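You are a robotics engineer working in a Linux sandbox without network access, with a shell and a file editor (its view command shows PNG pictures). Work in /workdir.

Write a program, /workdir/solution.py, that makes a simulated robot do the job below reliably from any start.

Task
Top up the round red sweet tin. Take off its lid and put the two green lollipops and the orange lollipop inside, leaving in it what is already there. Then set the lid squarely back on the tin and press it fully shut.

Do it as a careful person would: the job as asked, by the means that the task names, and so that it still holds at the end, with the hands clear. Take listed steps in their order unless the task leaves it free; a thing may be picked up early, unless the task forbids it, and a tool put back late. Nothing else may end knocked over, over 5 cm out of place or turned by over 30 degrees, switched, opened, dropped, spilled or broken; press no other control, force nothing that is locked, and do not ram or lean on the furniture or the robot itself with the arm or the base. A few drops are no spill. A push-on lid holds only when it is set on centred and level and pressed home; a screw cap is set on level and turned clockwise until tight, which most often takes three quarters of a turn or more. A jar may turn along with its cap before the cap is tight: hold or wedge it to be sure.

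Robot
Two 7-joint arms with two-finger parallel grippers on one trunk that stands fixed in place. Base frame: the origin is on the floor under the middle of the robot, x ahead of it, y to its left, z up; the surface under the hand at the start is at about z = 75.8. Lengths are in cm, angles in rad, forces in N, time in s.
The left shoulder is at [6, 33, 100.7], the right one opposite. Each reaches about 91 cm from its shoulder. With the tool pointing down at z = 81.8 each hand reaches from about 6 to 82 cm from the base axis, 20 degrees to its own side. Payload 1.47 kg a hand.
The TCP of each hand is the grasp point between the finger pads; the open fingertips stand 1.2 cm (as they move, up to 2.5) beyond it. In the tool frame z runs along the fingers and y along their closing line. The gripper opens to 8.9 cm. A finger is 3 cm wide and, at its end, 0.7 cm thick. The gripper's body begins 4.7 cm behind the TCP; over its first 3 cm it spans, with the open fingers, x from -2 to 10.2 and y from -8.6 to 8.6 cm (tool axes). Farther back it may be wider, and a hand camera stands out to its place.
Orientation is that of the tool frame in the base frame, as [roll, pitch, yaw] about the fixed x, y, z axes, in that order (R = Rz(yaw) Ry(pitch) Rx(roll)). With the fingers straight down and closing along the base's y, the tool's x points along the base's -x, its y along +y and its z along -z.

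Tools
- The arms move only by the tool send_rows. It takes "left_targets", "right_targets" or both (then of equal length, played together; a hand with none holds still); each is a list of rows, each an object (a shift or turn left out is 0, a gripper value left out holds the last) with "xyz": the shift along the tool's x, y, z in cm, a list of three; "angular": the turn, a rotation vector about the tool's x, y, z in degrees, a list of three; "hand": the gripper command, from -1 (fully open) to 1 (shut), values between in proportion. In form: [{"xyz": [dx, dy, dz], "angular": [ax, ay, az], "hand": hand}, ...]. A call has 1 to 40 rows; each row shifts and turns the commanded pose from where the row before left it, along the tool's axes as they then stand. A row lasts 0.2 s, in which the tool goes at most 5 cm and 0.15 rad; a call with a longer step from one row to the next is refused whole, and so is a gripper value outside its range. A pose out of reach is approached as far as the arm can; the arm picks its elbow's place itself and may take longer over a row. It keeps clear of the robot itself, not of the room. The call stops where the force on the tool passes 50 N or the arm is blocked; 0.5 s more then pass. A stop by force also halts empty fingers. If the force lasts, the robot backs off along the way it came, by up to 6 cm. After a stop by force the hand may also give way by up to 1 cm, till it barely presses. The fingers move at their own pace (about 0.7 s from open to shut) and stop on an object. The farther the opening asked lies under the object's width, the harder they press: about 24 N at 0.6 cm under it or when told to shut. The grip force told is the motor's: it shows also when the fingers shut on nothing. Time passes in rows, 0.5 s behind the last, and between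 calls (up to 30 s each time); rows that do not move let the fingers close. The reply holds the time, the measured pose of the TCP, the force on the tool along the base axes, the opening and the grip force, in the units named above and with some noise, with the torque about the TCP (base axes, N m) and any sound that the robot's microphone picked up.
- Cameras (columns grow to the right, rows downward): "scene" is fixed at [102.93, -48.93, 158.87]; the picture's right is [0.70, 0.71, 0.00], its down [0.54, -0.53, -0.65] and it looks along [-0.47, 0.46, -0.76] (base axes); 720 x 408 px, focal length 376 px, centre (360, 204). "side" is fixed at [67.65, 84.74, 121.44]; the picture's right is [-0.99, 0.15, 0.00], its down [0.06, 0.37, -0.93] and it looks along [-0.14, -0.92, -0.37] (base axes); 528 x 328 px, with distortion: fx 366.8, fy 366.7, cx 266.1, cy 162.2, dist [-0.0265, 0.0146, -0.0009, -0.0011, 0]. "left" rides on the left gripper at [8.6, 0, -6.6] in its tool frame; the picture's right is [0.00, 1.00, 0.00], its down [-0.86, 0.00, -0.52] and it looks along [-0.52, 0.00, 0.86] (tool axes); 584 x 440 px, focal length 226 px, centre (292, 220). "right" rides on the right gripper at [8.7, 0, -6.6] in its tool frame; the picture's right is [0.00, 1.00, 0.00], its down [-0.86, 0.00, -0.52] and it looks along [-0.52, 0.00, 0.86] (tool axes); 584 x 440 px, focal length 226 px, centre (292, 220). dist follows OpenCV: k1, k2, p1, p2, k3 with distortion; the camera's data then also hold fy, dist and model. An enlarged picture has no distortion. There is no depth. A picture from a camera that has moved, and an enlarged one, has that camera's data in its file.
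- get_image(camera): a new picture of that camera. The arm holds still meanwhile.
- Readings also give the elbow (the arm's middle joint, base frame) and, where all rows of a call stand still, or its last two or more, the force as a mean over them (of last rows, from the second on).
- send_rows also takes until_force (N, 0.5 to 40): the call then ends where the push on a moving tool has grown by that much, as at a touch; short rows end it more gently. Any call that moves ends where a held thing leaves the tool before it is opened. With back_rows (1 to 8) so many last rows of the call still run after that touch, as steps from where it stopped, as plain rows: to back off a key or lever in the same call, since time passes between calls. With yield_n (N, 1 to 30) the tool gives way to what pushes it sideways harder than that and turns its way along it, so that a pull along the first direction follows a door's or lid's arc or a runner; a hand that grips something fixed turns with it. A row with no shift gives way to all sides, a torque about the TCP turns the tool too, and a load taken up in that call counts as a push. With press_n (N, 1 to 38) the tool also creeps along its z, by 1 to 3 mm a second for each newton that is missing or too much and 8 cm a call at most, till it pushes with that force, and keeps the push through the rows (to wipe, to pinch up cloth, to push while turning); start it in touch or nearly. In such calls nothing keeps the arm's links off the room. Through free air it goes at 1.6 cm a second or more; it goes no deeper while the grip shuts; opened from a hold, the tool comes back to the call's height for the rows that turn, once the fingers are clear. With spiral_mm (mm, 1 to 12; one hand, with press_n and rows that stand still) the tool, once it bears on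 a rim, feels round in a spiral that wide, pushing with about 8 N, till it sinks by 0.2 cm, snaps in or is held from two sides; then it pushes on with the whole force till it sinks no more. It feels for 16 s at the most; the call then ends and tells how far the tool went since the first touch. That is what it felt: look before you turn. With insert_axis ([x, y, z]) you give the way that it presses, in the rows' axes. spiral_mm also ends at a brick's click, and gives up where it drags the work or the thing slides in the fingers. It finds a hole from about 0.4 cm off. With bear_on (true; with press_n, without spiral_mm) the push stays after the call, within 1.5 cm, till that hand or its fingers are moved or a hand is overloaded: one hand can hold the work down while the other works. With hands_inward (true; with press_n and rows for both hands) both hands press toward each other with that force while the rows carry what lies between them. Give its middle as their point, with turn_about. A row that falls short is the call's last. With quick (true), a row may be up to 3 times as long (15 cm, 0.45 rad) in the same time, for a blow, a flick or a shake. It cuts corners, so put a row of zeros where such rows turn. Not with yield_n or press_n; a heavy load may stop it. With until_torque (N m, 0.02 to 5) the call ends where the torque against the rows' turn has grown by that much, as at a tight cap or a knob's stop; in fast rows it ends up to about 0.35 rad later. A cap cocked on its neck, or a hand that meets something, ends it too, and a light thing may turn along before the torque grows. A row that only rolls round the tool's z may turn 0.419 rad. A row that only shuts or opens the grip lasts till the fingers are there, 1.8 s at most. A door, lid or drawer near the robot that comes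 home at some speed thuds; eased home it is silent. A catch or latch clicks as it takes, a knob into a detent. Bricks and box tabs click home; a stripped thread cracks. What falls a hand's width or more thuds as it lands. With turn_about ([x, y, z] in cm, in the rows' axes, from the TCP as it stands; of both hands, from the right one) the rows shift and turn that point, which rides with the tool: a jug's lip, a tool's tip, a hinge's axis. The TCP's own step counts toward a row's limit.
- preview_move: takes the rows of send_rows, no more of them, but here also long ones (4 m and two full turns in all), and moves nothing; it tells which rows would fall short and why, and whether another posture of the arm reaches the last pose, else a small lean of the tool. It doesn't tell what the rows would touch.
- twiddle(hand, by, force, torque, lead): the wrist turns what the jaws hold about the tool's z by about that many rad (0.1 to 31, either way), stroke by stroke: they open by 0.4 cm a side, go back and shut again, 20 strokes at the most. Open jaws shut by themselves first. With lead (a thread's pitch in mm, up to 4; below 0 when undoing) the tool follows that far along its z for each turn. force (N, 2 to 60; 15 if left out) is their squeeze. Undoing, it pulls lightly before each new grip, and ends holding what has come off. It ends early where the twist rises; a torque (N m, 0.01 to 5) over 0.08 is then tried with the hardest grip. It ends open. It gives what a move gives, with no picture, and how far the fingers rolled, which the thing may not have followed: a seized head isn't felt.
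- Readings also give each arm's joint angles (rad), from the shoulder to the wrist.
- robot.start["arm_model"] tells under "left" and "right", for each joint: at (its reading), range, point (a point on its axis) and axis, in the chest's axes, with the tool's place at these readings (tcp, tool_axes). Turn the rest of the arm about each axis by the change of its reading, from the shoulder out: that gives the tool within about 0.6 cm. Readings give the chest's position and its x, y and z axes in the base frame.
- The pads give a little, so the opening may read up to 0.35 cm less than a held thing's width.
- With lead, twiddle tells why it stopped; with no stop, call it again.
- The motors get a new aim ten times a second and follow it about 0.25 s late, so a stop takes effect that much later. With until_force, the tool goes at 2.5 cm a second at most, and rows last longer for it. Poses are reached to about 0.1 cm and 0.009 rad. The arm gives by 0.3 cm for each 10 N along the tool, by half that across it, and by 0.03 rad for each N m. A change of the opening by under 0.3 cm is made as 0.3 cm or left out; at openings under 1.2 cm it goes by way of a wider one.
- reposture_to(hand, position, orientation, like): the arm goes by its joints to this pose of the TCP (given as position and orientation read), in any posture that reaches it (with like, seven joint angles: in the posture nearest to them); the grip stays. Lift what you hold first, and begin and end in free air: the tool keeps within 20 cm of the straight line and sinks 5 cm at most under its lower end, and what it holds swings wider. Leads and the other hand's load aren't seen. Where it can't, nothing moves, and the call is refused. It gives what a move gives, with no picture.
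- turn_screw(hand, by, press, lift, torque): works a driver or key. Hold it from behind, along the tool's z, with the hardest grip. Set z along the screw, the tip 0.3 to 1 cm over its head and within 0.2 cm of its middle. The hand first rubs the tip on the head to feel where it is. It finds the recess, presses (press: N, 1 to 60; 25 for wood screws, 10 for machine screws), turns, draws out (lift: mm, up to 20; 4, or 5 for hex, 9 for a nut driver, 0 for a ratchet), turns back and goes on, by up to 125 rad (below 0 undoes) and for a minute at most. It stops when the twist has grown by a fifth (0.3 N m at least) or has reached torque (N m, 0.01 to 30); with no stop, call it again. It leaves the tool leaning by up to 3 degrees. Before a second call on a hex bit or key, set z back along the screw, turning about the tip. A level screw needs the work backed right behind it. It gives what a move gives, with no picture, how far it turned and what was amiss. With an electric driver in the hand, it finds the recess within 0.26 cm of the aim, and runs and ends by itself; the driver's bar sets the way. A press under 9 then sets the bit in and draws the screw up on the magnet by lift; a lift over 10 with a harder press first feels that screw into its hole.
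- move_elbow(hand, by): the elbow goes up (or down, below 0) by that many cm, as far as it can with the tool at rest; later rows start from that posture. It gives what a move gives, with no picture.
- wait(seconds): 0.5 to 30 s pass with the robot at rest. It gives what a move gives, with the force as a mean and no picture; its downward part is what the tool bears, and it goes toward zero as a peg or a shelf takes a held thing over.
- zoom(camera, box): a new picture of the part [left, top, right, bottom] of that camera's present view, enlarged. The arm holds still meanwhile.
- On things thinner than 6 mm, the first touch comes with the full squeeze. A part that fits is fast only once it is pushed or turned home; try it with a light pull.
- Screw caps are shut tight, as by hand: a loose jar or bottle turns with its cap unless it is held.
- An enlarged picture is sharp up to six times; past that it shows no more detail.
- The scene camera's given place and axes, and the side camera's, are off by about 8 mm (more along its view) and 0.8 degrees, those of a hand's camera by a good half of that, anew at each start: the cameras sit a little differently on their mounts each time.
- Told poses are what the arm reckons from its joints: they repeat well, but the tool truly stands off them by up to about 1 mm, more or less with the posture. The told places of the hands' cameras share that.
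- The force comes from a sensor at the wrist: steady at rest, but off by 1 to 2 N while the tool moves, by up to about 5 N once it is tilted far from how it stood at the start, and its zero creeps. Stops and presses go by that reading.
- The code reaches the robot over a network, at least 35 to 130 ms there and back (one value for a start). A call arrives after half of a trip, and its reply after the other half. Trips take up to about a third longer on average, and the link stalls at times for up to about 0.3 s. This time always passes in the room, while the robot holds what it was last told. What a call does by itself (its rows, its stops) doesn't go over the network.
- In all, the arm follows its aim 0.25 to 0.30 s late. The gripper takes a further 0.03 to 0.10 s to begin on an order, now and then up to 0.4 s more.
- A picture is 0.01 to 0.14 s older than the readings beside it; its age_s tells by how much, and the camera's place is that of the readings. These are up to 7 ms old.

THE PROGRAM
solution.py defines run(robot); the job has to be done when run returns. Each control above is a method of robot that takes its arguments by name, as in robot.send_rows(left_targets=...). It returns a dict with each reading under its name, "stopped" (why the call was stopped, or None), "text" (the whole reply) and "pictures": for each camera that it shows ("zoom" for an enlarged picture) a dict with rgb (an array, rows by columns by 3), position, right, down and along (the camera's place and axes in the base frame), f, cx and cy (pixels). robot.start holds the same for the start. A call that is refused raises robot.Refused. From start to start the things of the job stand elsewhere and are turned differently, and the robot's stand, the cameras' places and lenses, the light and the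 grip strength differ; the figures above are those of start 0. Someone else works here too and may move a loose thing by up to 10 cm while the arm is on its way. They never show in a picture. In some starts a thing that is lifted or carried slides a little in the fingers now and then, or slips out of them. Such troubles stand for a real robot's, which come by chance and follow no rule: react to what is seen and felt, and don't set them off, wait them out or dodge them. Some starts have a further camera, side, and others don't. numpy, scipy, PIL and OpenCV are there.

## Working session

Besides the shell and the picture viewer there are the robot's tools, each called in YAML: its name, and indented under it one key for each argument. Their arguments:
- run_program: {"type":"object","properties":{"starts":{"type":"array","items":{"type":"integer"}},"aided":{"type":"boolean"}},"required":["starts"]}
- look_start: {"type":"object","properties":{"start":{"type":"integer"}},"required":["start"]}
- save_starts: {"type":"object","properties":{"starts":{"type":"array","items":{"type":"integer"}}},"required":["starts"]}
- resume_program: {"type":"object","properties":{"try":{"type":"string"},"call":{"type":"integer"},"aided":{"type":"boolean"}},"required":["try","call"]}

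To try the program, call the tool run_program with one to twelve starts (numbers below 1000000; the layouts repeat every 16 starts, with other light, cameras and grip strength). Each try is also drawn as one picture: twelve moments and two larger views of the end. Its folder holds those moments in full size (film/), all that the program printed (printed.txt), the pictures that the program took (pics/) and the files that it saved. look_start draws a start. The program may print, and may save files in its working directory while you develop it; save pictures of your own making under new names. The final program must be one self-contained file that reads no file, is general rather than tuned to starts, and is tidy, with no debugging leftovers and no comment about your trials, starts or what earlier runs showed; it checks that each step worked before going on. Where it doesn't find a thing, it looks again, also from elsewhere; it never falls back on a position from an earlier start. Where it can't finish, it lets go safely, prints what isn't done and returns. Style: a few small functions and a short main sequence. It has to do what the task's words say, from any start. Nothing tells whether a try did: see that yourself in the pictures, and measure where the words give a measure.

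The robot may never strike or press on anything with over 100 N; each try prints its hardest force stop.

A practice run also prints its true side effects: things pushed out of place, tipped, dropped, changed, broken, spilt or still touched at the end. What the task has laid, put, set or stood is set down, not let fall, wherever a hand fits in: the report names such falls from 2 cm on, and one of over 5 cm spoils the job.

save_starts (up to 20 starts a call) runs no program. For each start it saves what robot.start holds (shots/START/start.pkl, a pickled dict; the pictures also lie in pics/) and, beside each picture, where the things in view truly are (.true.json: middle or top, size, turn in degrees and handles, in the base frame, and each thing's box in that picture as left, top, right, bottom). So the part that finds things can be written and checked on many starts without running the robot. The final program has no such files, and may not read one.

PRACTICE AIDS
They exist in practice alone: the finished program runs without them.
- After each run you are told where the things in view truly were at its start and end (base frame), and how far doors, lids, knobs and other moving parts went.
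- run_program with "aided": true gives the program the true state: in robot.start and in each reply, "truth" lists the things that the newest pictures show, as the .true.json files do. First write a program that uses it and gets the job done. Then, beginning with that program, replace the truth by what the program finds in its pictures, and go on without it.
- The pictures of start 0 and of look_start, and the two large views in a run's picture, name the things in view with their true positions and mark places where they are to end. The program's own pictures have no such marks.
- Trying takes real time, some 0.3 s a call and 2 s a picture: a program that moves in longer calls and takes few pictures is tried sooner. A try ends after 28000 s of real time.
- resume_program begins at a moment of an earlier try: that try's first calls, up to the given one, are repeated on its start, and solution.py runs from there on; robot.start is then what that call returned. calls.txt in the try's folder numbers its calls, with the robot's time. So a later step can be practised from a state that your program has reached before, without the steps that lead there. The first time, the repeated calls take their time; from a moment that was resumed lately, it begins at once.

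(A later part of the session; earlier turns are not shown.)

run_program:
  starts: [73,74,75,76,77,78,79,83,84,86,99,100]

```text
start 73: the program ran to its end; ended at 264 s after 159 calls; force stops 0; side effects: none; picture: runs/037_start73/film.png
truly, at the start (base frame, cm): sweet tin middle [58.0, 5.0, 80.0], turned -90.0 degrees; lollipop middle [49.6, 28.0, 76.4], turned -178.0 degrees; lollipop middle [65.7, 35.0, 76.4], turned 2.0 degrees; lollipop middle [49.6, -34.5, 76.4], turned 73.0 degrees; lid middle [58.0, 5.0, 84.8], turned -90.0 degrees
truly, at the end (base frame, cm): sweet tin middle [58.1, 5.0, 80.0], turned -90.0 degrees; lollipop middle [57.7, 5.1, 81.6], turned -175.0 degrees; lollipop middle [58.3, 5.0, 80.8], turned -160.0 degrees; lollipop middle [58.0, 5.1, 82.4], turned 172.0 degrees; lollipop gift pack middle [42.2, -65.8, 90.0], turned -5.0 degrees; lollipop gift pack middle [42.2, -65.5, 86.0], turned 180.0 degrees; lollipop gift pack middle [69.2, -61.0, 98.0], turned 10.0 degrees; lollipop gift pack middle [42.2, -65.1, 82.0], turned -10.0 degrees; lid middle [58.1, 5.0, 84.8], turned -89.0 degrees; lollipop gift pack middle [69.2, -61.5, 94.0], turned 178.0 degrees; lollipop gift pack middle [42.2, -65.0, 78.0], turned 180.0 degrees; lollipop gift pack middle [69.2, -62.4, 90.0], turned 5.0 degrees; lollipop middle [58.3, 6.3, 80.0], turned 140.0 degrees; lollipop middle [58.4, 3.6, 79.2], turned -135.0 degrees; lollipop middle [57.9, 5.7, 78.4], turned 160.0 degrees; lollipop gift pack middle [69.2, -62.7, 86.0], turned -170.0 degrees
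Done: the lollipops are in and the lid is shut.

start 74: the program ran to its end; ended at 230 s after 130 calls; force stops 0; side effects: none; picture: runs/037_start74/film.png
truly, at the start (base frame, cm): sweet tin middle [63.0, -5.0, 80.0], turned -90.0 degrees; lollipop middle [63.9, 11.8, 76.4], turned 30.0 degrees; lollipop middle [79.4, 23.7, 76.4], turned -166.0 degrees; lollipop middle [49.1, -4.7, 76.4], turned -62.0 degrees; lid middle [63.0, -5.0, 84.8], turned -90.0 degrees
truly, at the end (base frame, cm): sweet tin middle [63.0, -5.0, 80.0], turned -90.0 degrees; lollipop middle [63.0, -4.9, 80.8], turned -170.0 degrees; lollipop middle [62.8, -4.8, 81.6], turned -170.0 degrees; lollipop middle [62.6, -5.1, 82.4], turned -169.0 degrees; lid middle [63.0, -5.0, 84.8], turned -90.0 degrees; lollipop gift pack middle [47.2, -75.8, 90.0], turned -5.0 degrees
Done: the lollipops are in and the lid is shut.

start 75: the program ran to its end; ended at 268 s after 147 calls; force stops 0; side effects: none; picture: runs/037_start75/film.png
truly, at the start (base frame, cm): sweet tin middle [63.0, 0.0, 80.0], turned -90.0 degrees; lollipop middle [48.2, 2.5, 76.4], turned 52.0 degrees; lollipop middle [66.6, 34.4, 76.4], turned 149.0 degrees; lollipop middle [59.4, -38.1, 76.4], turned 33.0 degrees; lid middle [63.0, 0.0, 84.8], turned -90.0 degrees
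truly, at the end (base frame, cm): sweet tin middle [63.0, 0.2, 80.0], turned -90.0 degrees; lollipop middle [62.8, 0.1, 80.8], turned -177.0 degrees; lollipop middle [62.6, 0.1, 81.6], turned -177.0 degrees; lollipop middle [63.0, 0.4, 82.4], turned 168.0 degrees; lollipop gift pack middle [47.2, -70.8, 90.0], turned -5.0 degrees; lollipop gift pack middle [47.2, -70.5, 86.0], turned -180.0 degrees; lollipop gift pack middle [47.2, -70.1, 82.0], turned -10.0 degrees
Done: the lollipops are in and the lid is shut.

start 76: the program ran to its end; ended at 227 s after 132 calls; force stops 0; side effects: none; picture: runs/037_start76/film.png
truly, at the start (base frame, cm): sweet tin middle [58.0, 0.0, 80.0], turned -90.0 degrees; lollipop middle [58.3, 15.0, 76.4], turned -35.0 degrees; lollipop middle [70.8, 37.4, 76.4], turned 168.0 degrees; lollipop middle [45.0, -34.8, 76.4], turned -27.0 degrees; lid middle [58.0, 0.0, 84.8], turned -90.0 degrees
truly, at the end (base frame, cm): sweet tin middle [58.1, 0.0, 80.0], turned -90.0 degrees; lollipop middle [58.1, -0.1, 80.8], turned -176.0 degrees; lollipop middle [57.6, 0.0, 81.6], turned -177.0 degrees; lollipop middle [58.1, 0.2, 82.4], turned 168.0 degrees; lollipop gift pack middle [42.2, -70.8, 90.0], turned -5.0 degrees; lollipop gift pack middle [42.2, -70.5, 86.0], turned -180.0 degrees; lollipop gift pack middle [69.2, -66.0, 98.0], turned 10.0 degrees; lollipop gift pack middle [42.2, -70.1, 82.0], turned -10.0 degrees; lid middle [58.1, 0.0, 84.8], turned -92.0 degrees; lollipop gift pack middle [69.2, -66.5, 94.0], turned 178.0 degrees
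Done: the lollipops are in and the lid is shut.

start 77: the program ran to its end; ended at 285 s after 157 calls; force stops 0; side effects: none; picture: runs/037_start77/film.png
truly, at the start (base frame, cm): sweet tin middle [63.0, -5.0, 80.0], turned -90.0 degrees; lollipop middle [75.5, 29.3, 76.4], turned 42.0 degrees; lollipop middle [80.5, 15.4, 76.4], turned 108.0 degrees; lollipop middle [48.4, -38.6, 76.4], turned 45.0 degrees; lid middle [63.0, -5.0, 84.8], turned -90.0 degrees
truly, at the end (base frame, cm): sweet tin middle [63.2, -5.0, 80.0], turned -90.0 degrees; lollipop middle [63.1, -5.0, 80.8], turned -173.0 degrees; lollipop middle [62.9, -5.1, 81.6], turned -172.0 degrees; lollipop middle [63.0, -4.8, 82.4], turned -174.0 degrees; lid middle [63.2, -5.0, 84.8], turned -91.0 degrees; lollipop gift pack middle [47.2, -75.8, 90.0], turned -5.0 degrees
Done: the lollipops are in and the lid is shut.

start 78: the program ran to its end; ended at 212 s after 130 calls; force stops 0; side effects: none; picture: runs/037_start78/film.png
truly, at the start (base frame, cm): sweet tin middle [58.0, -5.0, 80.0], turned -90.0 degrees; lollipop middle [43.4, 12.9, 76.4], turned 118.0 degrees; lollipop middle [50.2, 27.6, 76.4], turned 175.0 degrees; lollipop middle [65.4, -42.7, 76.4], turned -115.0 degrees; lid middle [58.0, -5.0, 84.8], turned -90.0 degrees
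truly, at the end (base frame, cm): sweet tin middle [58.0, -5.0, 80.0], turned -90.0 degrees; lollipop middle [57.5, -5.0, 80.8], turned -178.0 degrees; lollipop middle [57.7, -5.1, 81.6], turned -176.0 degrees; lollipop middle [57.9, -4.8, 82.4], turned -177.0 degrees; lid middle [58.0, -5.0, 84.8], turned -89.0 degrees; lollipop middle [58.2, -3.7, 80.0], turned 140.0 degrees; lollipop middle [58.3, -6.4, 79.2], turned -135.0 degrees; lollipop middle [57.8, -4.3, 78.4], turned 160.0 degrees; lollipop middle [57.9, -5.8, 77.6], turned -155.0 degrees; lollipop gift pack middle [42.2, -75.8, 90.0], turned -5.0 degrees
Done: the lollipops are in and the lid is shut.

start 79: the program ran to its end; ended at 227 s after 130 calls; force stops 0; side effects: none; picture: runs/037_start79/film.png
truly, at the start (base frame, cm): sweet tin middle [58.0, 5.0, 80.0], turned -90.0 degrees; lollipop middle [61.4, 42.3, 76.4], turned -170.0 degrees; lollipop middle [69.2, 26.8, 76.4], turned -114.0 degrees; lollipop middle [42.3, -17.2, 76.4], turned 19.0 degrees; lid middle [58.0, 5.0, 84.8], turned -90.0 degrees
truly, at the end (base frame, cm): sweet tin middle [58.1, 5.0, 80.0], turned -90.0 degrees; lollipop middle [57.6, 5.1, 81.5], turned -177.0 degrees; lollipop middle [58.5, 4.8, 80.8], turned -161.0 degrees; lollipop middle [58.1, 5.0, 82.3], turned 168.0 degrees; lollipop gift pack middle [42.2, -65.8, 90.0], turned -5.0 degrees; lollipop gift pack middle [42.2, -65.5, 86.0], turned 180.0 degrees; lollipop gift pack middle [42.2, -65.1, 82.0], turned -10.0 degrees; lid middle [58.1, 5.0, 84.8], turned -90.0 degrees; lollipop gift pack middle [42.2, -65.0, 78.0], turned 180.0 degrees
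Done: the lollipops are in and the lid is shut.

start 83: the program ran to its end; ended at 251 s after 142 calls; force stops 0; side effects: none; picture: runs/037_start83/film.png
truly, at the start (base frame, cm): sweet tin middle [68.0, 5.0, 80.0], turned -90.0 degrees; lollipop middle [50.8, 42.4, 76.4], turned -64.0 degrees; lollipop middle [77.0, 26.4, 76.4], turned -90.0 degrees; lollipop middle [61.9, -19.6, 76.4], turned 147.0 degrees; lid middle [68.0, 5.0, 84.8], turned -90.0 degrees
truly, at the end (base frame, cm): sweet tin middle [68.0, 5.0, 80.0], turned -90.0 degrees; lollipop middle [67.9, 4.9, 81.6], turned -162.0 degrees; lollipop middle [68.1, 5.1, 80.8], turned -161.0 degrees; lollipop middle [67.5, 5.0, 82.4], turned -176.0 degrees; lollipop gift pack middle [52.2, -65.8, 90.0], turned -5.0 degrees; lollipop gift pack middle [52.2, -65.5, 86.0], turned 180.0 degrees; lollipop gift pack middle [52.2, -65.1, 82.0], turned -10.0 degrees; lollipop gift pack middle [52.2, -65.0, 78.0], turned 180.0 degrees; lid middle [68.0, 5.0, 84.8], turned -90.0 degrees
Done: the lollipops are in and the lid is shut.

start 84: the program ran to its end; ended at 248 s after 144 calls; force stops 0; side effects: none; picture: runs/037_start84/film.png
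truly, at the start (base frame, cm): sweet tin middle [63.0, 5.0, 80.0], turned -90.0 degrees; lollipop middle [51.0, 31.6, 76.4], turned -74.0 degrees; lollipop middle [75.0, 27.5, 76.4], turned 140.0 degrees; lollipop middle [57.7, -34.4, 76.4], turned 61.0 degrees; lid middle [63.0, 5.0, 84.8], turned -90.0 degrees
truly, at the end (base frame, cm): sweet tin middle [63.0, 4.9, 80.0], turned -90.0 degrees; lollipop middle [62.9, 4.7, 81.6], turned -158.0 degrees; lollipop middle [62.9, 4.9, 80.8], turned -174.0 degrees; lollipop middle [62.8, 5.0, 82.4], turned 172.0 degrees; lollipop gift pack middle [47.2, -65.8, 90.0], turned -5.0 degrees; lollipop gift pack middle [47.2, -65.5, 86.0], turned -180.0 degrees; lollipop gift pack middle [47.2, -65.1, 82.0], turned -10.0 degrees; lid middle [63.0, 4.9, 84.8], turned -90.0 degrees; lollipop gift pack middle [47.2, -65.0, 78.0], turned 180.0 degrees; lollipop gift pack middle [74.2, -61.0, 98.0], turned 10.0 degrees; lollipop gift pack middle [74.2, -61.5, 94.0], turned 178.0 degrees; lollipop middle [63.2, 6.2, 80.0], turned 140.0 degrees
Setback: the fingers did not get down beside the lollipop
Done: the lollipops are in and the lid is shut.

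start 86: the program ran to its end; ended at 255 s after 146 calls; force stops 0; side effects: none; picture: runs/037_start86/film.png
truly, at the start (base frame, cm): sweet tin middle [53.0, 10.0, 80.0], turned -90.0 degrees; lollipop middle [35.4, 21.3, 76.4], turned 97.0 degrees; lollipop middle [80.8, 32.8, 76.4], turned -45.0 degrees; lollipop middle [54.5, -24.2, 76.4], turned 6.0 degrees; lid middle [53.0, 10.0, 84.8], turned -90.0 degrees
truly, at the end (base frame, cm): sweet tin middle [53.0, 9.9, 80.0], turned -90.0 degrees; lollipop middle [52.6, 9.9, 80.8], turned -173.0 degrees; lollipop middle [52.8, 10.0, 81.6], turned -158.0 degrees; lollipop middle [52.7, 10.0, 82.4], turned -173.0 degrees; lollipop gift pack middle [37.2, -60.8, 90.0], turned -5.0 degrees; lollipop gift pack middle [64.2, -56.0, 98.0], turned 10.0 degrees; lollipop gift pack middle [37.2, -60.5, 86.0], turned 180.0 degrees; lollipop gift pack middle [64.2, -56.5, 94.0], turned 178.0 degrees; lid middle [53.0, 9.9, 84.8], turned -90.0 degrees; lollipop gift pack middle [37.2, -60.1, 82.0], turned -10.0 degrees; lollipop gift pack middle [64.2, -57.4, 90.0], turned 5.0 degrees; lollipop gift pack middle [64.2, -57.7, 86.0], turned -170.0 degrees; lollipop gift pack middle [37.2, -60.0, 78.0], turned 180.0 degrees; lollipop gift pack middle [63.4, -57.8, 82.0], turned 170.0 degrees; lollipop gift pack middle [62.8, -58.9, 78.0], turned 180.0 degrees
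Setback: the lollipop was missed
Done: the lollipops are in and the lid is shut.

start 99: the program ran to its end; ended at 257 s after 142 calls; force stops 0; side effects: none; picture: runs/037_start99/film.png
truly, at the start (base frame, cm): sweet tin middle [68.0, 5.0, 80.0], turned -90.0 degrees; lollipop middle [50.8, 42.4, 76.4], turned -64.0 degrees; lollipop middle [77.0, 26.4, 76.4], turned -90.0 degrees; lollipop middle [61.9, -19.6, 76.4], turned 147.0 degrees; lid middle [68.0, 5.0, 84.8], turned -90.0 degrees
truly, at the end (base frame, cm): sweet tin middle [68.1, 5.0, 80.0], turned -90.0 degrees; lollipop middle [68.1, 5.0, 81.6], turned -162.0 degrees; lollipop middle [68.1, 4.9, 80.8], turned -161.0 degrees; lollipop middle [67.8, 5.1, 82.4], turned -175.0 degrees; lollipop gift pack middle [52.2, -65.8, 90.0], turned -5.0 degrees; lollipop gift pack middle [52.2, -65.5, 86.0], turned 180.0 degrees; lollipop gift pack middle [52.2, -65.1, 82.0], turned -10.0 degrees; lollipop gift pack middle [52.2, -65.0, 78.0], turned 180.0 degrees; lid middle [68.1, 5.0, 84.8], turned -92.0 degrees
Done: the lollipops are in and the lid is shut.

start 100: the program ran to its end; ended at 262 s after 148 calls; force stops 1, the hardest at 50 N; side effects: none; picture: runs/037_start100/film.png
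truly, at the start (base frame, cm): sweet tin middle [63.0, 5.0, 80.0], turned -90.0 degrees; lollipop middle [51.0, 31.6, 76.4], turned -74.0 degrees; lollipop middle [75.0, 27.5, 76.4], turned 140.0 degrees; lollipop middle [57.7, -34.4, 76.4], turned 61.0 degrees; lid middle [63.0, 5.0, 84.8], turned -90.0 degrees
truly, at the end (base frame, cm): sweet tin middle [63.0, 5.1, 80.0], turned -90.0 degrees; lollipop middle [63.0, 5.2, 81.6], turned -162.0 degrees; lollipop middle [63.1, 4.9, 80.8], turned -178.0 degrees; lollipop middle [63.0, 5.2, 82.4], turned 168.0 degrees; lollipop gift pack middle [47.2, -65.8, 90.0], turned -5.0 degrees; lollipop gift pack middle [47.2, -65.5, 86.0], turned -180.0 degrees; lollipop gift pack middle [47.2, -65.1, 82.0], turned -10.0 degrees; lid middle [63.0, 5.1, 84.8], turned -90.0 degrees; lollipop gift pack middle [47.2, -65.0, 78.0], turned 180.0 degrees; lollipop gift pack middle [74.2, -61.0, 98.0], turned 10.0 degrees; lollipop gift pack middle [74.2, -61.5, 94.0], turned 178.0 degrees
Setback: the lollipop was missed
Done: the lollipops are in and the lid is shut.
```

```bash
cd /workdir; grep -n -i -B12 -A10 -E 'stopped|force' runs/037_start100/log.txt | cut -c1-300 | head -70
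```

```text
1:cwd /workdir/runs/037_start100 ['arm_model', 'chest axes', 'chest position', 'left_contact_force', 'left_elbow', 'left_grasp_force', 'left_grip_width', 'left_joint angles', 'left_orientation', 'left_position', 'left_wrist_torque', 'pictures', 'right_contact_force', 'right_elbow', 'right_grasp_forc
2-1 unfold r [42.0, -34.0, 105.98] Fz -0.1 w 8.88  
3-2 unfold l [41.99, 34.02, 106.02] Fz 0.5 w 8.88  
4-3 travel<sweep r [45.93, -21.93, 99.95] Fz -0.1 w 8.88  
5-4 pic right sweep<survey
6-5 travel<sweep r [64.12, -23.99, 104.98] Fz 0.5 w 8.88  
7-6 pic right sweep<survey
8-7 travel<sweep r [53.96, -20.01, 99.98] Fz 0.0 w 8.88  
9-8 pic right sweep<survey
10-9 travel<park r [42.0, -34.0, 106.02] Fz 0.1 w 8.88  
11-   = mount_error [-0.01, 0.04, 0.12, 0.0, -0.0, -0.02]
--
86-   = find_lollipop None
87-65 grip<look_for_lollipop l [70.28, 26.18, 92.54] Fz 0.5 w 8.88  
88-66 travel<look_down_on l [44.13, 33.12, 92.44] Fz 0.1 w 8.88  
89-67 pic left look_down_on<look_for_lollipop
90-   = find_lollipop ([50.4, 33.6, 76.4], -1.31)
91-68 travel<pick_up l [50.42, 33.58, 88.5] Fz 0.1 w 8.88  
92-69 grip<pick_up l [50.41, 33.58, 88.5] Fz 0.1 w 7.39  
93-70 pic left pick_up<put_in
94-   = find_lollipop ([50.5, 33.6, 76.4], -1.31)
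95-71 lower<pick_up l [50.44, 33.64, 78.99] Fz 0.1 w 7.39  
96-72 lower<pick_up l [50.43, 33.63, 77.67] Fz 0.6 w 7.39 TOUCH 
97-73 pick_up<put_in l [50.4, 33.6, 78.11] Fz -0.1 w 7.39  
98:74 grip<pick_up l [50.45, 33.67, 78.43] Fz 0.0 w 0.76 stopped in row 1 (left hand): the force on the tool passed its limit at 50 N (the readings are from after the stop); the commanded pose is now the mea ['stops so far: 1, the hardest at 50 N']
99->>> Setback: the lollipop was missed
100-75 grip<let_go l [50.47, 33.66, 78.45] Fz 0.5 w 1.95  ['stops so far: 1, the hardest at 50 N']
101-76 rise<let_go l [50.46, 33.66, 91.51] Fz 0.0 w 1.95  ['stops so far: 1, the hardest at 50 N']
102-   = patches ([76.2, 25.6, 76.4], [50.2, 33.2, 76.4], [49.8, 27.2, 76.4], [73.0, 20.4, 76.4])
103-77 grip<look_for_lollipop l [50.46, 33.69, 91.47] Fz 0.0 w 8.88  ['stops so far: 1, the hardest at 50 N']
104-78 travel<look_down_on l [44.39, 33.57, 92.45] Fz 0.5 w 8.88  ['stops so far: 1, the hardest at 50 N']
105-79 pic left look_down_on<look_for_lollipop
106-   = find_lollipop ([50.2, 26.2, 76.4], -1.36)
107-80 grip<look_for_lollipop l [44.38, 33.56, 92.42] Fz 0.5 w 8.88  ['stops so far: 1, the hardest at 50 N']
108-81 travel<look_down_on l [44.27, 27.04, 92.55] Fz 0.6 w 8.88  ['stops so far: 1, the hardest at 50 N']
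```

```bash
cd /workdir; wc -l dev/main.py; sed -n 1,360p dev/main.py
```

```text
1028 dev/main.py
"""Top up the round red sweet tin: lid off, three lollipops in, lid on and pressed shut.

Lengths are in cm, angles in rad, forces in N; points are in the base frame.
"""
from collections import namedtuple
from contextlib import suppress
from functools import cached_property
from itertools import combinations, product

import cv2
import numpy as np
from scipy.optimize import least_squares
from scipy.spatial.transform import Rotation

TABLE = 76.0
RIM, TIN_RADIUS = TABLE + 8.0, 7.3
LID_RINGS = ((7.6, 0.0), (7.6, 1.4), (7.3, 1.8), (6.5, 2.05))  # radius, height over its lower edge
LID_RADIUS, LID_SKIRT, LID_TOP = 7.6, 1.4, 2.7
KNOB_WIDTH, KNOB_HEIGHT = 2.15, 3.9
LEANS = ((2.5, 11.3, 0.2), (11.8, 7.8, 0.66), (15.0, 7.0, 0.45))  # askew on the tin: knob's offset and height, slope
HEAD_LENGTH, HEAD_WIDTH, HEAD_HEIGHT = 6.4, 5.6, 0.8
STICK_END = 7.5  # from the middle of the head
COLOURS = {"green": (33, 60, 70), "orange": (11, 24, 125), "red": (-7, 3, 80),
           "teal": (88, 103, 110), "wood": (9, 32, 38)}  # first hue, last hue, least saturation
WANTED = ("green", "green", "orange")
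OPEN, STRADDLE = 8.9, HEAD_WIDTH + 1.8
SEAT = RIM - LID_SKIRT  # height of the shut lid's lower edge
LID_HANG = 5.3  # from the TCP down to the lower edge of the held lid
HOVER, TRAVEL = RIM + 4.5, RIM + 7.5  # TCP heights at which the fingers pass over the open and the shut tin
UP = np.array([0.0, 0.0, 1.0])

Lollipop = namedtuple("Lollipop", "head stick")  # the middle of its head, and the stick's bearing
Grasp = namedtuple("Grasp", "arm position axes")


class Lid(namedtuple("Lid", "middle tilt")):
    """The middle of the lid's lower edge, and its tilt as a rotation vector."""

    @classmethod
    def under(cls, knob, slope, bearing):
        """The lid with this knob that slopes down toward the bearing."""
        tilt = slope * toward(bearing + np.pi / 2)
        return cls(knob - Rotation.from_rotvec(tilt).apply(KNOB_HEIGHT * UP), tilt)

    @property
    def axis(self):
        return Rotation.from_rotvec(self.tilt).apply(UP)

    @property
    def knob(self):
        return self.middle + KNOB_HEIGHT * self.axis


class Setback(Exception):
    """A step did not work out."""


# ---------------------------------------------------------------- geometry

def best(choices):
    """The pair (score, thing) with the highest score; (0, None) where there is none."""
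    return max(choices, key=lambda choice: choice[0], default=(0, None))


def toward(bearing):
    return np.array([np.cos(bearing), np.sin(bearing), 0.0])


def bearing_of(vector):
    return np.arctan2(vector[1], vector[0])


def wrapped(angle):
    return (angle + np.pi) % (2 * np.pi) - np.pi


def apart(a, b):
    """Distance as seen from above."""
    return np.linalg.norm((a - b)[..., :2], axis=-1)


def at_height(point, z):
    return np.array([point[0], point[1], z])


def tool(bearing, lean=0.0):
    """Fingers down, the camera on the side of the bearing, the fingers leaning that way."""
    return Rotation.from_euler("ZXY", [bearing, np.pi, lean])


def finger_length(opening):
    """How far the fingertips stand beyond the TCP; they swing forward as they shut."""
    return np.sqrt(5.5 ** 2 - (opening / 2 - 0.9) ** 2) - 3.0


def tcp_for(point, axes, opening):
    """Where the TCP is when the fingertips stand on the point."""
    across, closing, along = axes.as_matrix().T
    lowest_corner = 1.5 * abs(across[2]) + (opening / 2 + 0.8) * abs(closing[2])
    return point - along * finger_length(opening) + lowest_corner * UP


def clearance(position, axes, opening, drums):
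    """The least gap between the gripper and upright drums (middle of the top, radius)."""
    tip, jaw = finger_length(opening), opening / 2
    slices = ((1.5, 1.5, jaw + 0.8, tip), (1.5, 1.5, jaw + 1.5, tip - 3.0),
              (2.0, 2.0, jaw + 4.2, tip - 5.5), (2.0, 10.2, 4.5, -4.7))
    hull = np.array([(x, y, z) for back, front, half, z in slices
                     for x in np.linspace(-back, front, 5) for y in np.linspace(-half, half, 5)])
    hull = axes.apply(hull) + position
    return min(np.maximum(apart(hull, top) - radius, hull[:, 2] - top[2]).min() for top, radius in drums)


# ---------------------------------------------------------------- seeing

def balanced(rgb):
    """A picture without its colour cast: its lightest parts are made grey."""
    pixels = rgb[::3, ::3].reshape(-1, 3)
    pixels = pixels[pixels.max(axis=1) < 250]
    if len(pixels) < 100:
        return rgb
    white = pixels[pixels.min(axis=1) >= np.percentile(pixels.min(axis=1), 92)].mean(axis=0) + 1
    return np.clip(rgb * (white.mean() / white), 0, 255).astype(np.uint8)


class View:
    """A picture and its camera, corrected by the error of the camera's mount."""

    def __init__(self, picture, mount=np.zeros(6)):
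        axes = np.array([picture["right"], picture["down"], picture["along"]]).T
        self.picture = picture
        self.origin = picture["position"] + axes @ mount[:3]
        self.axes = axes @ Rotation.from_rotvec(mount[3:]).as_matrix()
        self.middle = np.array([picture["cx"], picture["cy"]]) - 0.5

    @cached_property
    def rgb(self):
        return balanced(self.picture["rgb"])

    def project(self, points):
        local = (points - self.origin) @ self.axes
        return local[..., :2] / np.maximum(local[..., 2:], 1e-3) * self.picture["f"] + self.middle

    def on_level(self, pixels, z):
        flat = (pixels - self.middle) / self.picture["f"]
        rays = np.concatenate([flat, np.ones_like(flat[..., :1])], -1) @ self.axes.T
        return self.origin + rays * (z - self.origin[2]) / rays[..., 2:]

    def sample(self, pixels):
        pixels = np.clip(pixels, -10, 5000).astype(np.float32)
        return cv2.remap(self.rgb, pixels[..., 0], pixels[..., 1], cv2.INTER_LINEAR)

    def from_above(self, middle, half, cell):
        """The level square around a point, drawn to scale, and the place of each of its pixels."""
        steps = np.arange(-half, half + cell / 2, cell)
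        grid = middle + np.stack([*np.meshgrid(steps, steps), np.zeros((len(steps),) * 2)], -1)
        return self.sample(self.project(grid)), grid

    def covered(self, grid, top, radius):
        """Which places lie behind a level disc."""
        share = (top[2] - self.origin[2]) / (grid[..., 2:] - self.origin[2])
        return apart(self.origin + share * (grid - self.origin), top) < radius


def painted(image, colour):
    hue, saturation, value = cv2.split(cv2.cvtColor(image, cv2.COLOR_RGB2HSV))
    first, last, least = COLOURS[colour]
    return ((hue.astype(int) - first) % 180 <= last - first) & (saturation >= least) & (value >= 35)


def stencil_grid(half, cell):
    steps = np.arange(-round(half / cell), round(half / cell) + 1) * cell
    return np.meshgrid(steps, steps)


def shares(stencil):
    return stencil / np.abs(stencil).sum()


def response(image, stencil):
    return cv2.filter2D(image.astype(np.float32), -1, stencil.astype(np.float32),
                        borderType=cv2.BORDER_CONSTANT)


def peak(score, grid):
    index = np.unravel_index(np.argmax(score), score.shape)
    return score[index], grid[index]


def mount_error(pictures, middle):
    """The shift and turn of a hand camera that make the table's pattern agree in all its pictures."""
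    found, pairs = [], []
    for view in map(View, pictures):
        image, grid = view.from_above(middle, 25, 0.1)
        keys, marks = cv2.SIFT_create(1500).detectAndCompute(cv2.cvtColor(image, cv2.COLOR_RGB2GRAY), None)
        if len(keys) < 20:
            return np.zeros(6)
        places = grid[0, 0] + 0.1 * np.array([(*key.pt, 0) for key in keys])
        found.append((places, view.project(places), marks))
    for i, j in combinations(range(len(found)), 2):
        matches = cv2.BFMatcher(crossCheck=True).match(found[i][2], found[j][2])
        a, b = np.array([(match.queryIdx, match.trainIdx) for match in matches]).T
        near = apart(found[i][0][a], found[j][0][b]) < 2.5
        pairs.append((i, j, found[i][1][a[near]], found[j][1][b[near]]))

    def misfit(mount):
        views = [View(picture, mount) for picture in pictures]
        gaps = [views[i].on_level(a, TABLE) - views[j].on_level(b, TABLE) for i, j, a, b in pairs]
        return np.concatenate([np.vstack(gaps)[:, :2].ravel(), mount * [0.1, 0.1, 0.1, 5, 5, 5]])

    mount = np.zeros(6)
    for scale in (0.3, 0.05):
        mount = least_squares(misfit, mount, loss="cauchy", f_scale=scale).x
    return mount


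def edges_near(view, pixels, normals, span):
    """The sharpest change of colour along each normal, within so many pixels."""
    steps = np.arange(-span - 1, span + 1.1, 0.5)
    strips = view.sample(pixels[:, None] + steps[:, None] * normals[:, None]).astype(float)
    slope = np.linalg.norm(strips[:, 4:] - strips[:, :-4], axis=2)
    steps = steps[2:-2]
    return pixels + steps[np.argmax(slope * np.exp(-0.5 * (steps / span) ** 2), axis=1), None] * normals


def fit_outline(view, rings, guess, slack, spans):
    """Place and tilt of a round body whose outline lies on the picture's edges, and the share that does."""
    circle = np.array([toward(turn) for turn in np.linspace(0, 2 * np.pi, 180, endpoint=False)])
    body = np.vstack([radius * circle + height * UP for radius, height in rings])
    normals = circle[::2, :2]

    def outline(pose):
        pixels = view.project(Rotation.from_rotvec([*pose[3:], 0]).apply(body) + pose[:3])
        return pixels[np.argmax(pixels @ normals.T, axis=0)]

    def misfit(pose, edges):
        return np.concatenate([np.sum((outline(pose) - edges) * normals, 1), (pose - guess) / slack])

    pose = guess
    for span in spans:
        edges = edges_near(view, outline(pose), normals, span)
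        pose = least_squares(misfit, pose, loss="cauchy", f_scale=span / 5,
                             x_scale=[1, 1, 1, 0.1, 0.1], args=(edges,)).x
    gaps = np.sum((outline(pose) - edges_near(view, outline(pose), normals, 8)) * normals, 1)
    return pose, np.mean(np.abs(gaps) < 1.6)


def red_disc(view, near, half):
    """How well and where a red disc of the lid's size shows, for a lid at the height of near."""
    image, grid = view.from_above(near + LID_SKIRT * UP, half, 0.25)
    distance = np.hypot(*stencil_grid(LID_RADIUS + 2, 0.25))
    disc, around = shares(distance < LID_RADIUS), shares(np.abs(distance - LID_RADIUS - 1.25) < 0.75)
    score, place = peak(response(painted(image, "red"), disc - 0.5 * around), grid)
    return score, place - LID_SKIRT * UP


def find_knob(view, near, half):
    """The knob near a point and at its height: a wooden disc with red around it."""
    image, grid = view.from_above(near, half + 2, 0.07)
    distance = np.hypot(*stencil_grid(KNOB_WIDTH, 0.07))
    disc, around = shares(distance < KNOB_WIDTH / 2), shares((distance > 0.7 * KNOB_WIDTH) & (distance < KNOB_WIDTH))
    score = response(painted(image, "wood"), disc - 0.6 * around) + response(painted(image, "red"), 0.25 * around)
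    score, place = peak(score * (apart(grid, near) < half), grid)
    return place if score > 0.55 else None


def level_lids(view, near, half, heights):
    """Guesses at a level lid near a point, one for each of these heights."""
    discs = [red_disc(view, at_height(near, z), half) for z in heights]
    return [Lid(place, np.zeros(3)) for score, place in discs if score > 0.35]


def leaning_lids(view, tin):
    """Guesses at a lid that lies askew on the tin or leans against it."""
    guesses = []
    for offset, height, slope in LEANS:
        knob = find_knob(view, at_height(tin, TABLE + height), offset + 4)
        if knob is not None:
            guesses.append(Lid.under(knob, slope, bearing_of(knob - tin)))
    return guesses


def fit_lids(view, guesses):
    """The lids that these guesses lead to, each behind the share of its outline that the picture shows."""
    fits = [fit_outline(view, LID_RINGS, np.r_[lid.middle, lid.tilt[:2]], np.array([3, 3, 2, 0.1, 0.1]), spans)
            for lid in guesses for spans in ((16, 12, 6, 3), (8, 6, 3))]
    return [(share, Lid(pose[:3], np.r_[pose[3:], 0])) for pose, share in fits if share > 0.5]


def find_resting_lid(view, guesses):
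    """The score of the lid that agrees best with outline and knob, and that lid, centred on its knob."""
    found = []
    for share, lid in fit_lids(view, guesses):
        knob = find_knob(view, lid.knob, 4)
        if knob is not None:
            slope = np.arctan2(apart(knob, lid.middle), knob[2] - lid.middle[2])
            found.append((share - 0.2 * apart(knob, lid.knob),
                          Lid.under(knob, slope * (slope > 0.12), bearing_of(knob - lid.middle))))
    return best(found)


def find_rim(view, near, half):
    """The middle of the open tin's rim: a circle of edges that all face one point."""
    image, grid = view.from_above(at_height(near, RIM), half, 0.12)
    image = cv2.GaussianBlur(image.astype(np.float32), (0, 0), 0.8)
    slope = np.sum((cv2.Sobel(image, -1, 1, 0) + 1j * cv2.Sobel(image, -1, 0, 1)) ** 2, axis=2)
    slope /= np.abs(slope) + 60 ** 2
    x, y = stencil_grid(TIN_RADIUS + 0.5, 0.12)
    ring = shares((np.abs(np.hypot(x, y) - TIN_RADIUS) < 0.2) * np.exp(2j * np.arctan2(y, x)))
    score, place = peak(response(slope.real, ring.real) + response(slope.imag, ring.imag), grid)
    if score < 0.2:
        return None
    pose, share = fit_outline(view, [(TIN_RADIUS, 0)], np.r_[place, 0, 0], np.array([3, 3, 1, 1e-4, 1e-4]), (6, 3))
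    return at_height(pose, RIM) if share > 0.45 else None


def wrappers_in(view, tin, colour, height):
    """The places in the tin's mouth that show this colour, taken to be at that height; 100 to the square cm."""
    image, grid = view.from_above(at_height(tin, height), TIN_RADIUS, 0.1)
    return grid[painted(image, colour) & view.covered(grid, tin, TIN_RADIUS)]


def find_pile(view, tin):
    """The middle of the wrappers that the tin holds at first."""
    places = wrappers_in(view, tin, "teal", (TABLE + RIM) / 2)
    return np.median(places, axis=0) if len(places) > 300 else tin


def find_overhangs(view, tin):
    """The bearings at which a thin white line, such as a stick, crosses the top of the wall; the surest first."""
    bearings = np.radians(np.arange(360))
    rings = tin + np.multiply.outer(TIN_RADIUS - np.array([0.35, 0.45, 0.55]), [toward(turn) for turn in bearings])
    white = view.sample(view.project(rings)).min(axis=2).mean(axis=0)
    ridge = white / np.maximum(np.roll(white, 4), np.roll(white, -4)).clip(np.median(white) + 1)
    return [bearings[index] for index in np.argsort(-ridge) if ridge[index] > 1.3]


def stick_score(view, head, bearing):
    """How much a thin white line shows that runs out of the head along the bearing."""
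    along, across = np.meshgrid(np.arange(HEAD_LENGTH / 2 + 0.4, STICK_END - 0.3, 0.1), np.arange(-8, 9) * 0.1)
    score = -np.inf
    for turn in bearing + np.radians([-3, 0, 3]):
        points = head + along[..., None] * toward(turn) + across[..., None] * toward(turn + np.pi / 2)
        white = view.sample(view.project(points)).min(axis=2).astype(float)
        line = np.percentile(white[5:-5], 15, axis=1)
        ridge = np.median(white[5:-5] - np.maximum(white[1:-9], white[9:-1]), axis=1)
        score = max(score, np.max(line + np.minimum(ridge, 25) * 2))
    return score


def find_lollipop(view, colour, near, within, hidden=(), stick=None):
    """The level lollipop of this colour within so far of a point, leaving out what the hidden discs cover."""
    image, grid = view.from_above(near, within + 4.5, 0.1)
    mask, close = painted(image, colour), apart(grid, near) < within
    for top, radius in hidden:
        mask &= ~view.covered(grid, top, radius)
    x, y = stencil_grid(5.2, 0.1)
    hits = []
    for turn in np.radians(np.arange(0, 180, 3)) if stick is None else [stick]:
        outside = np.maximum(np.abs(x * np.cos(turn) + y * np.sin(turn)) - HEAD_LENGTH / 2,
```

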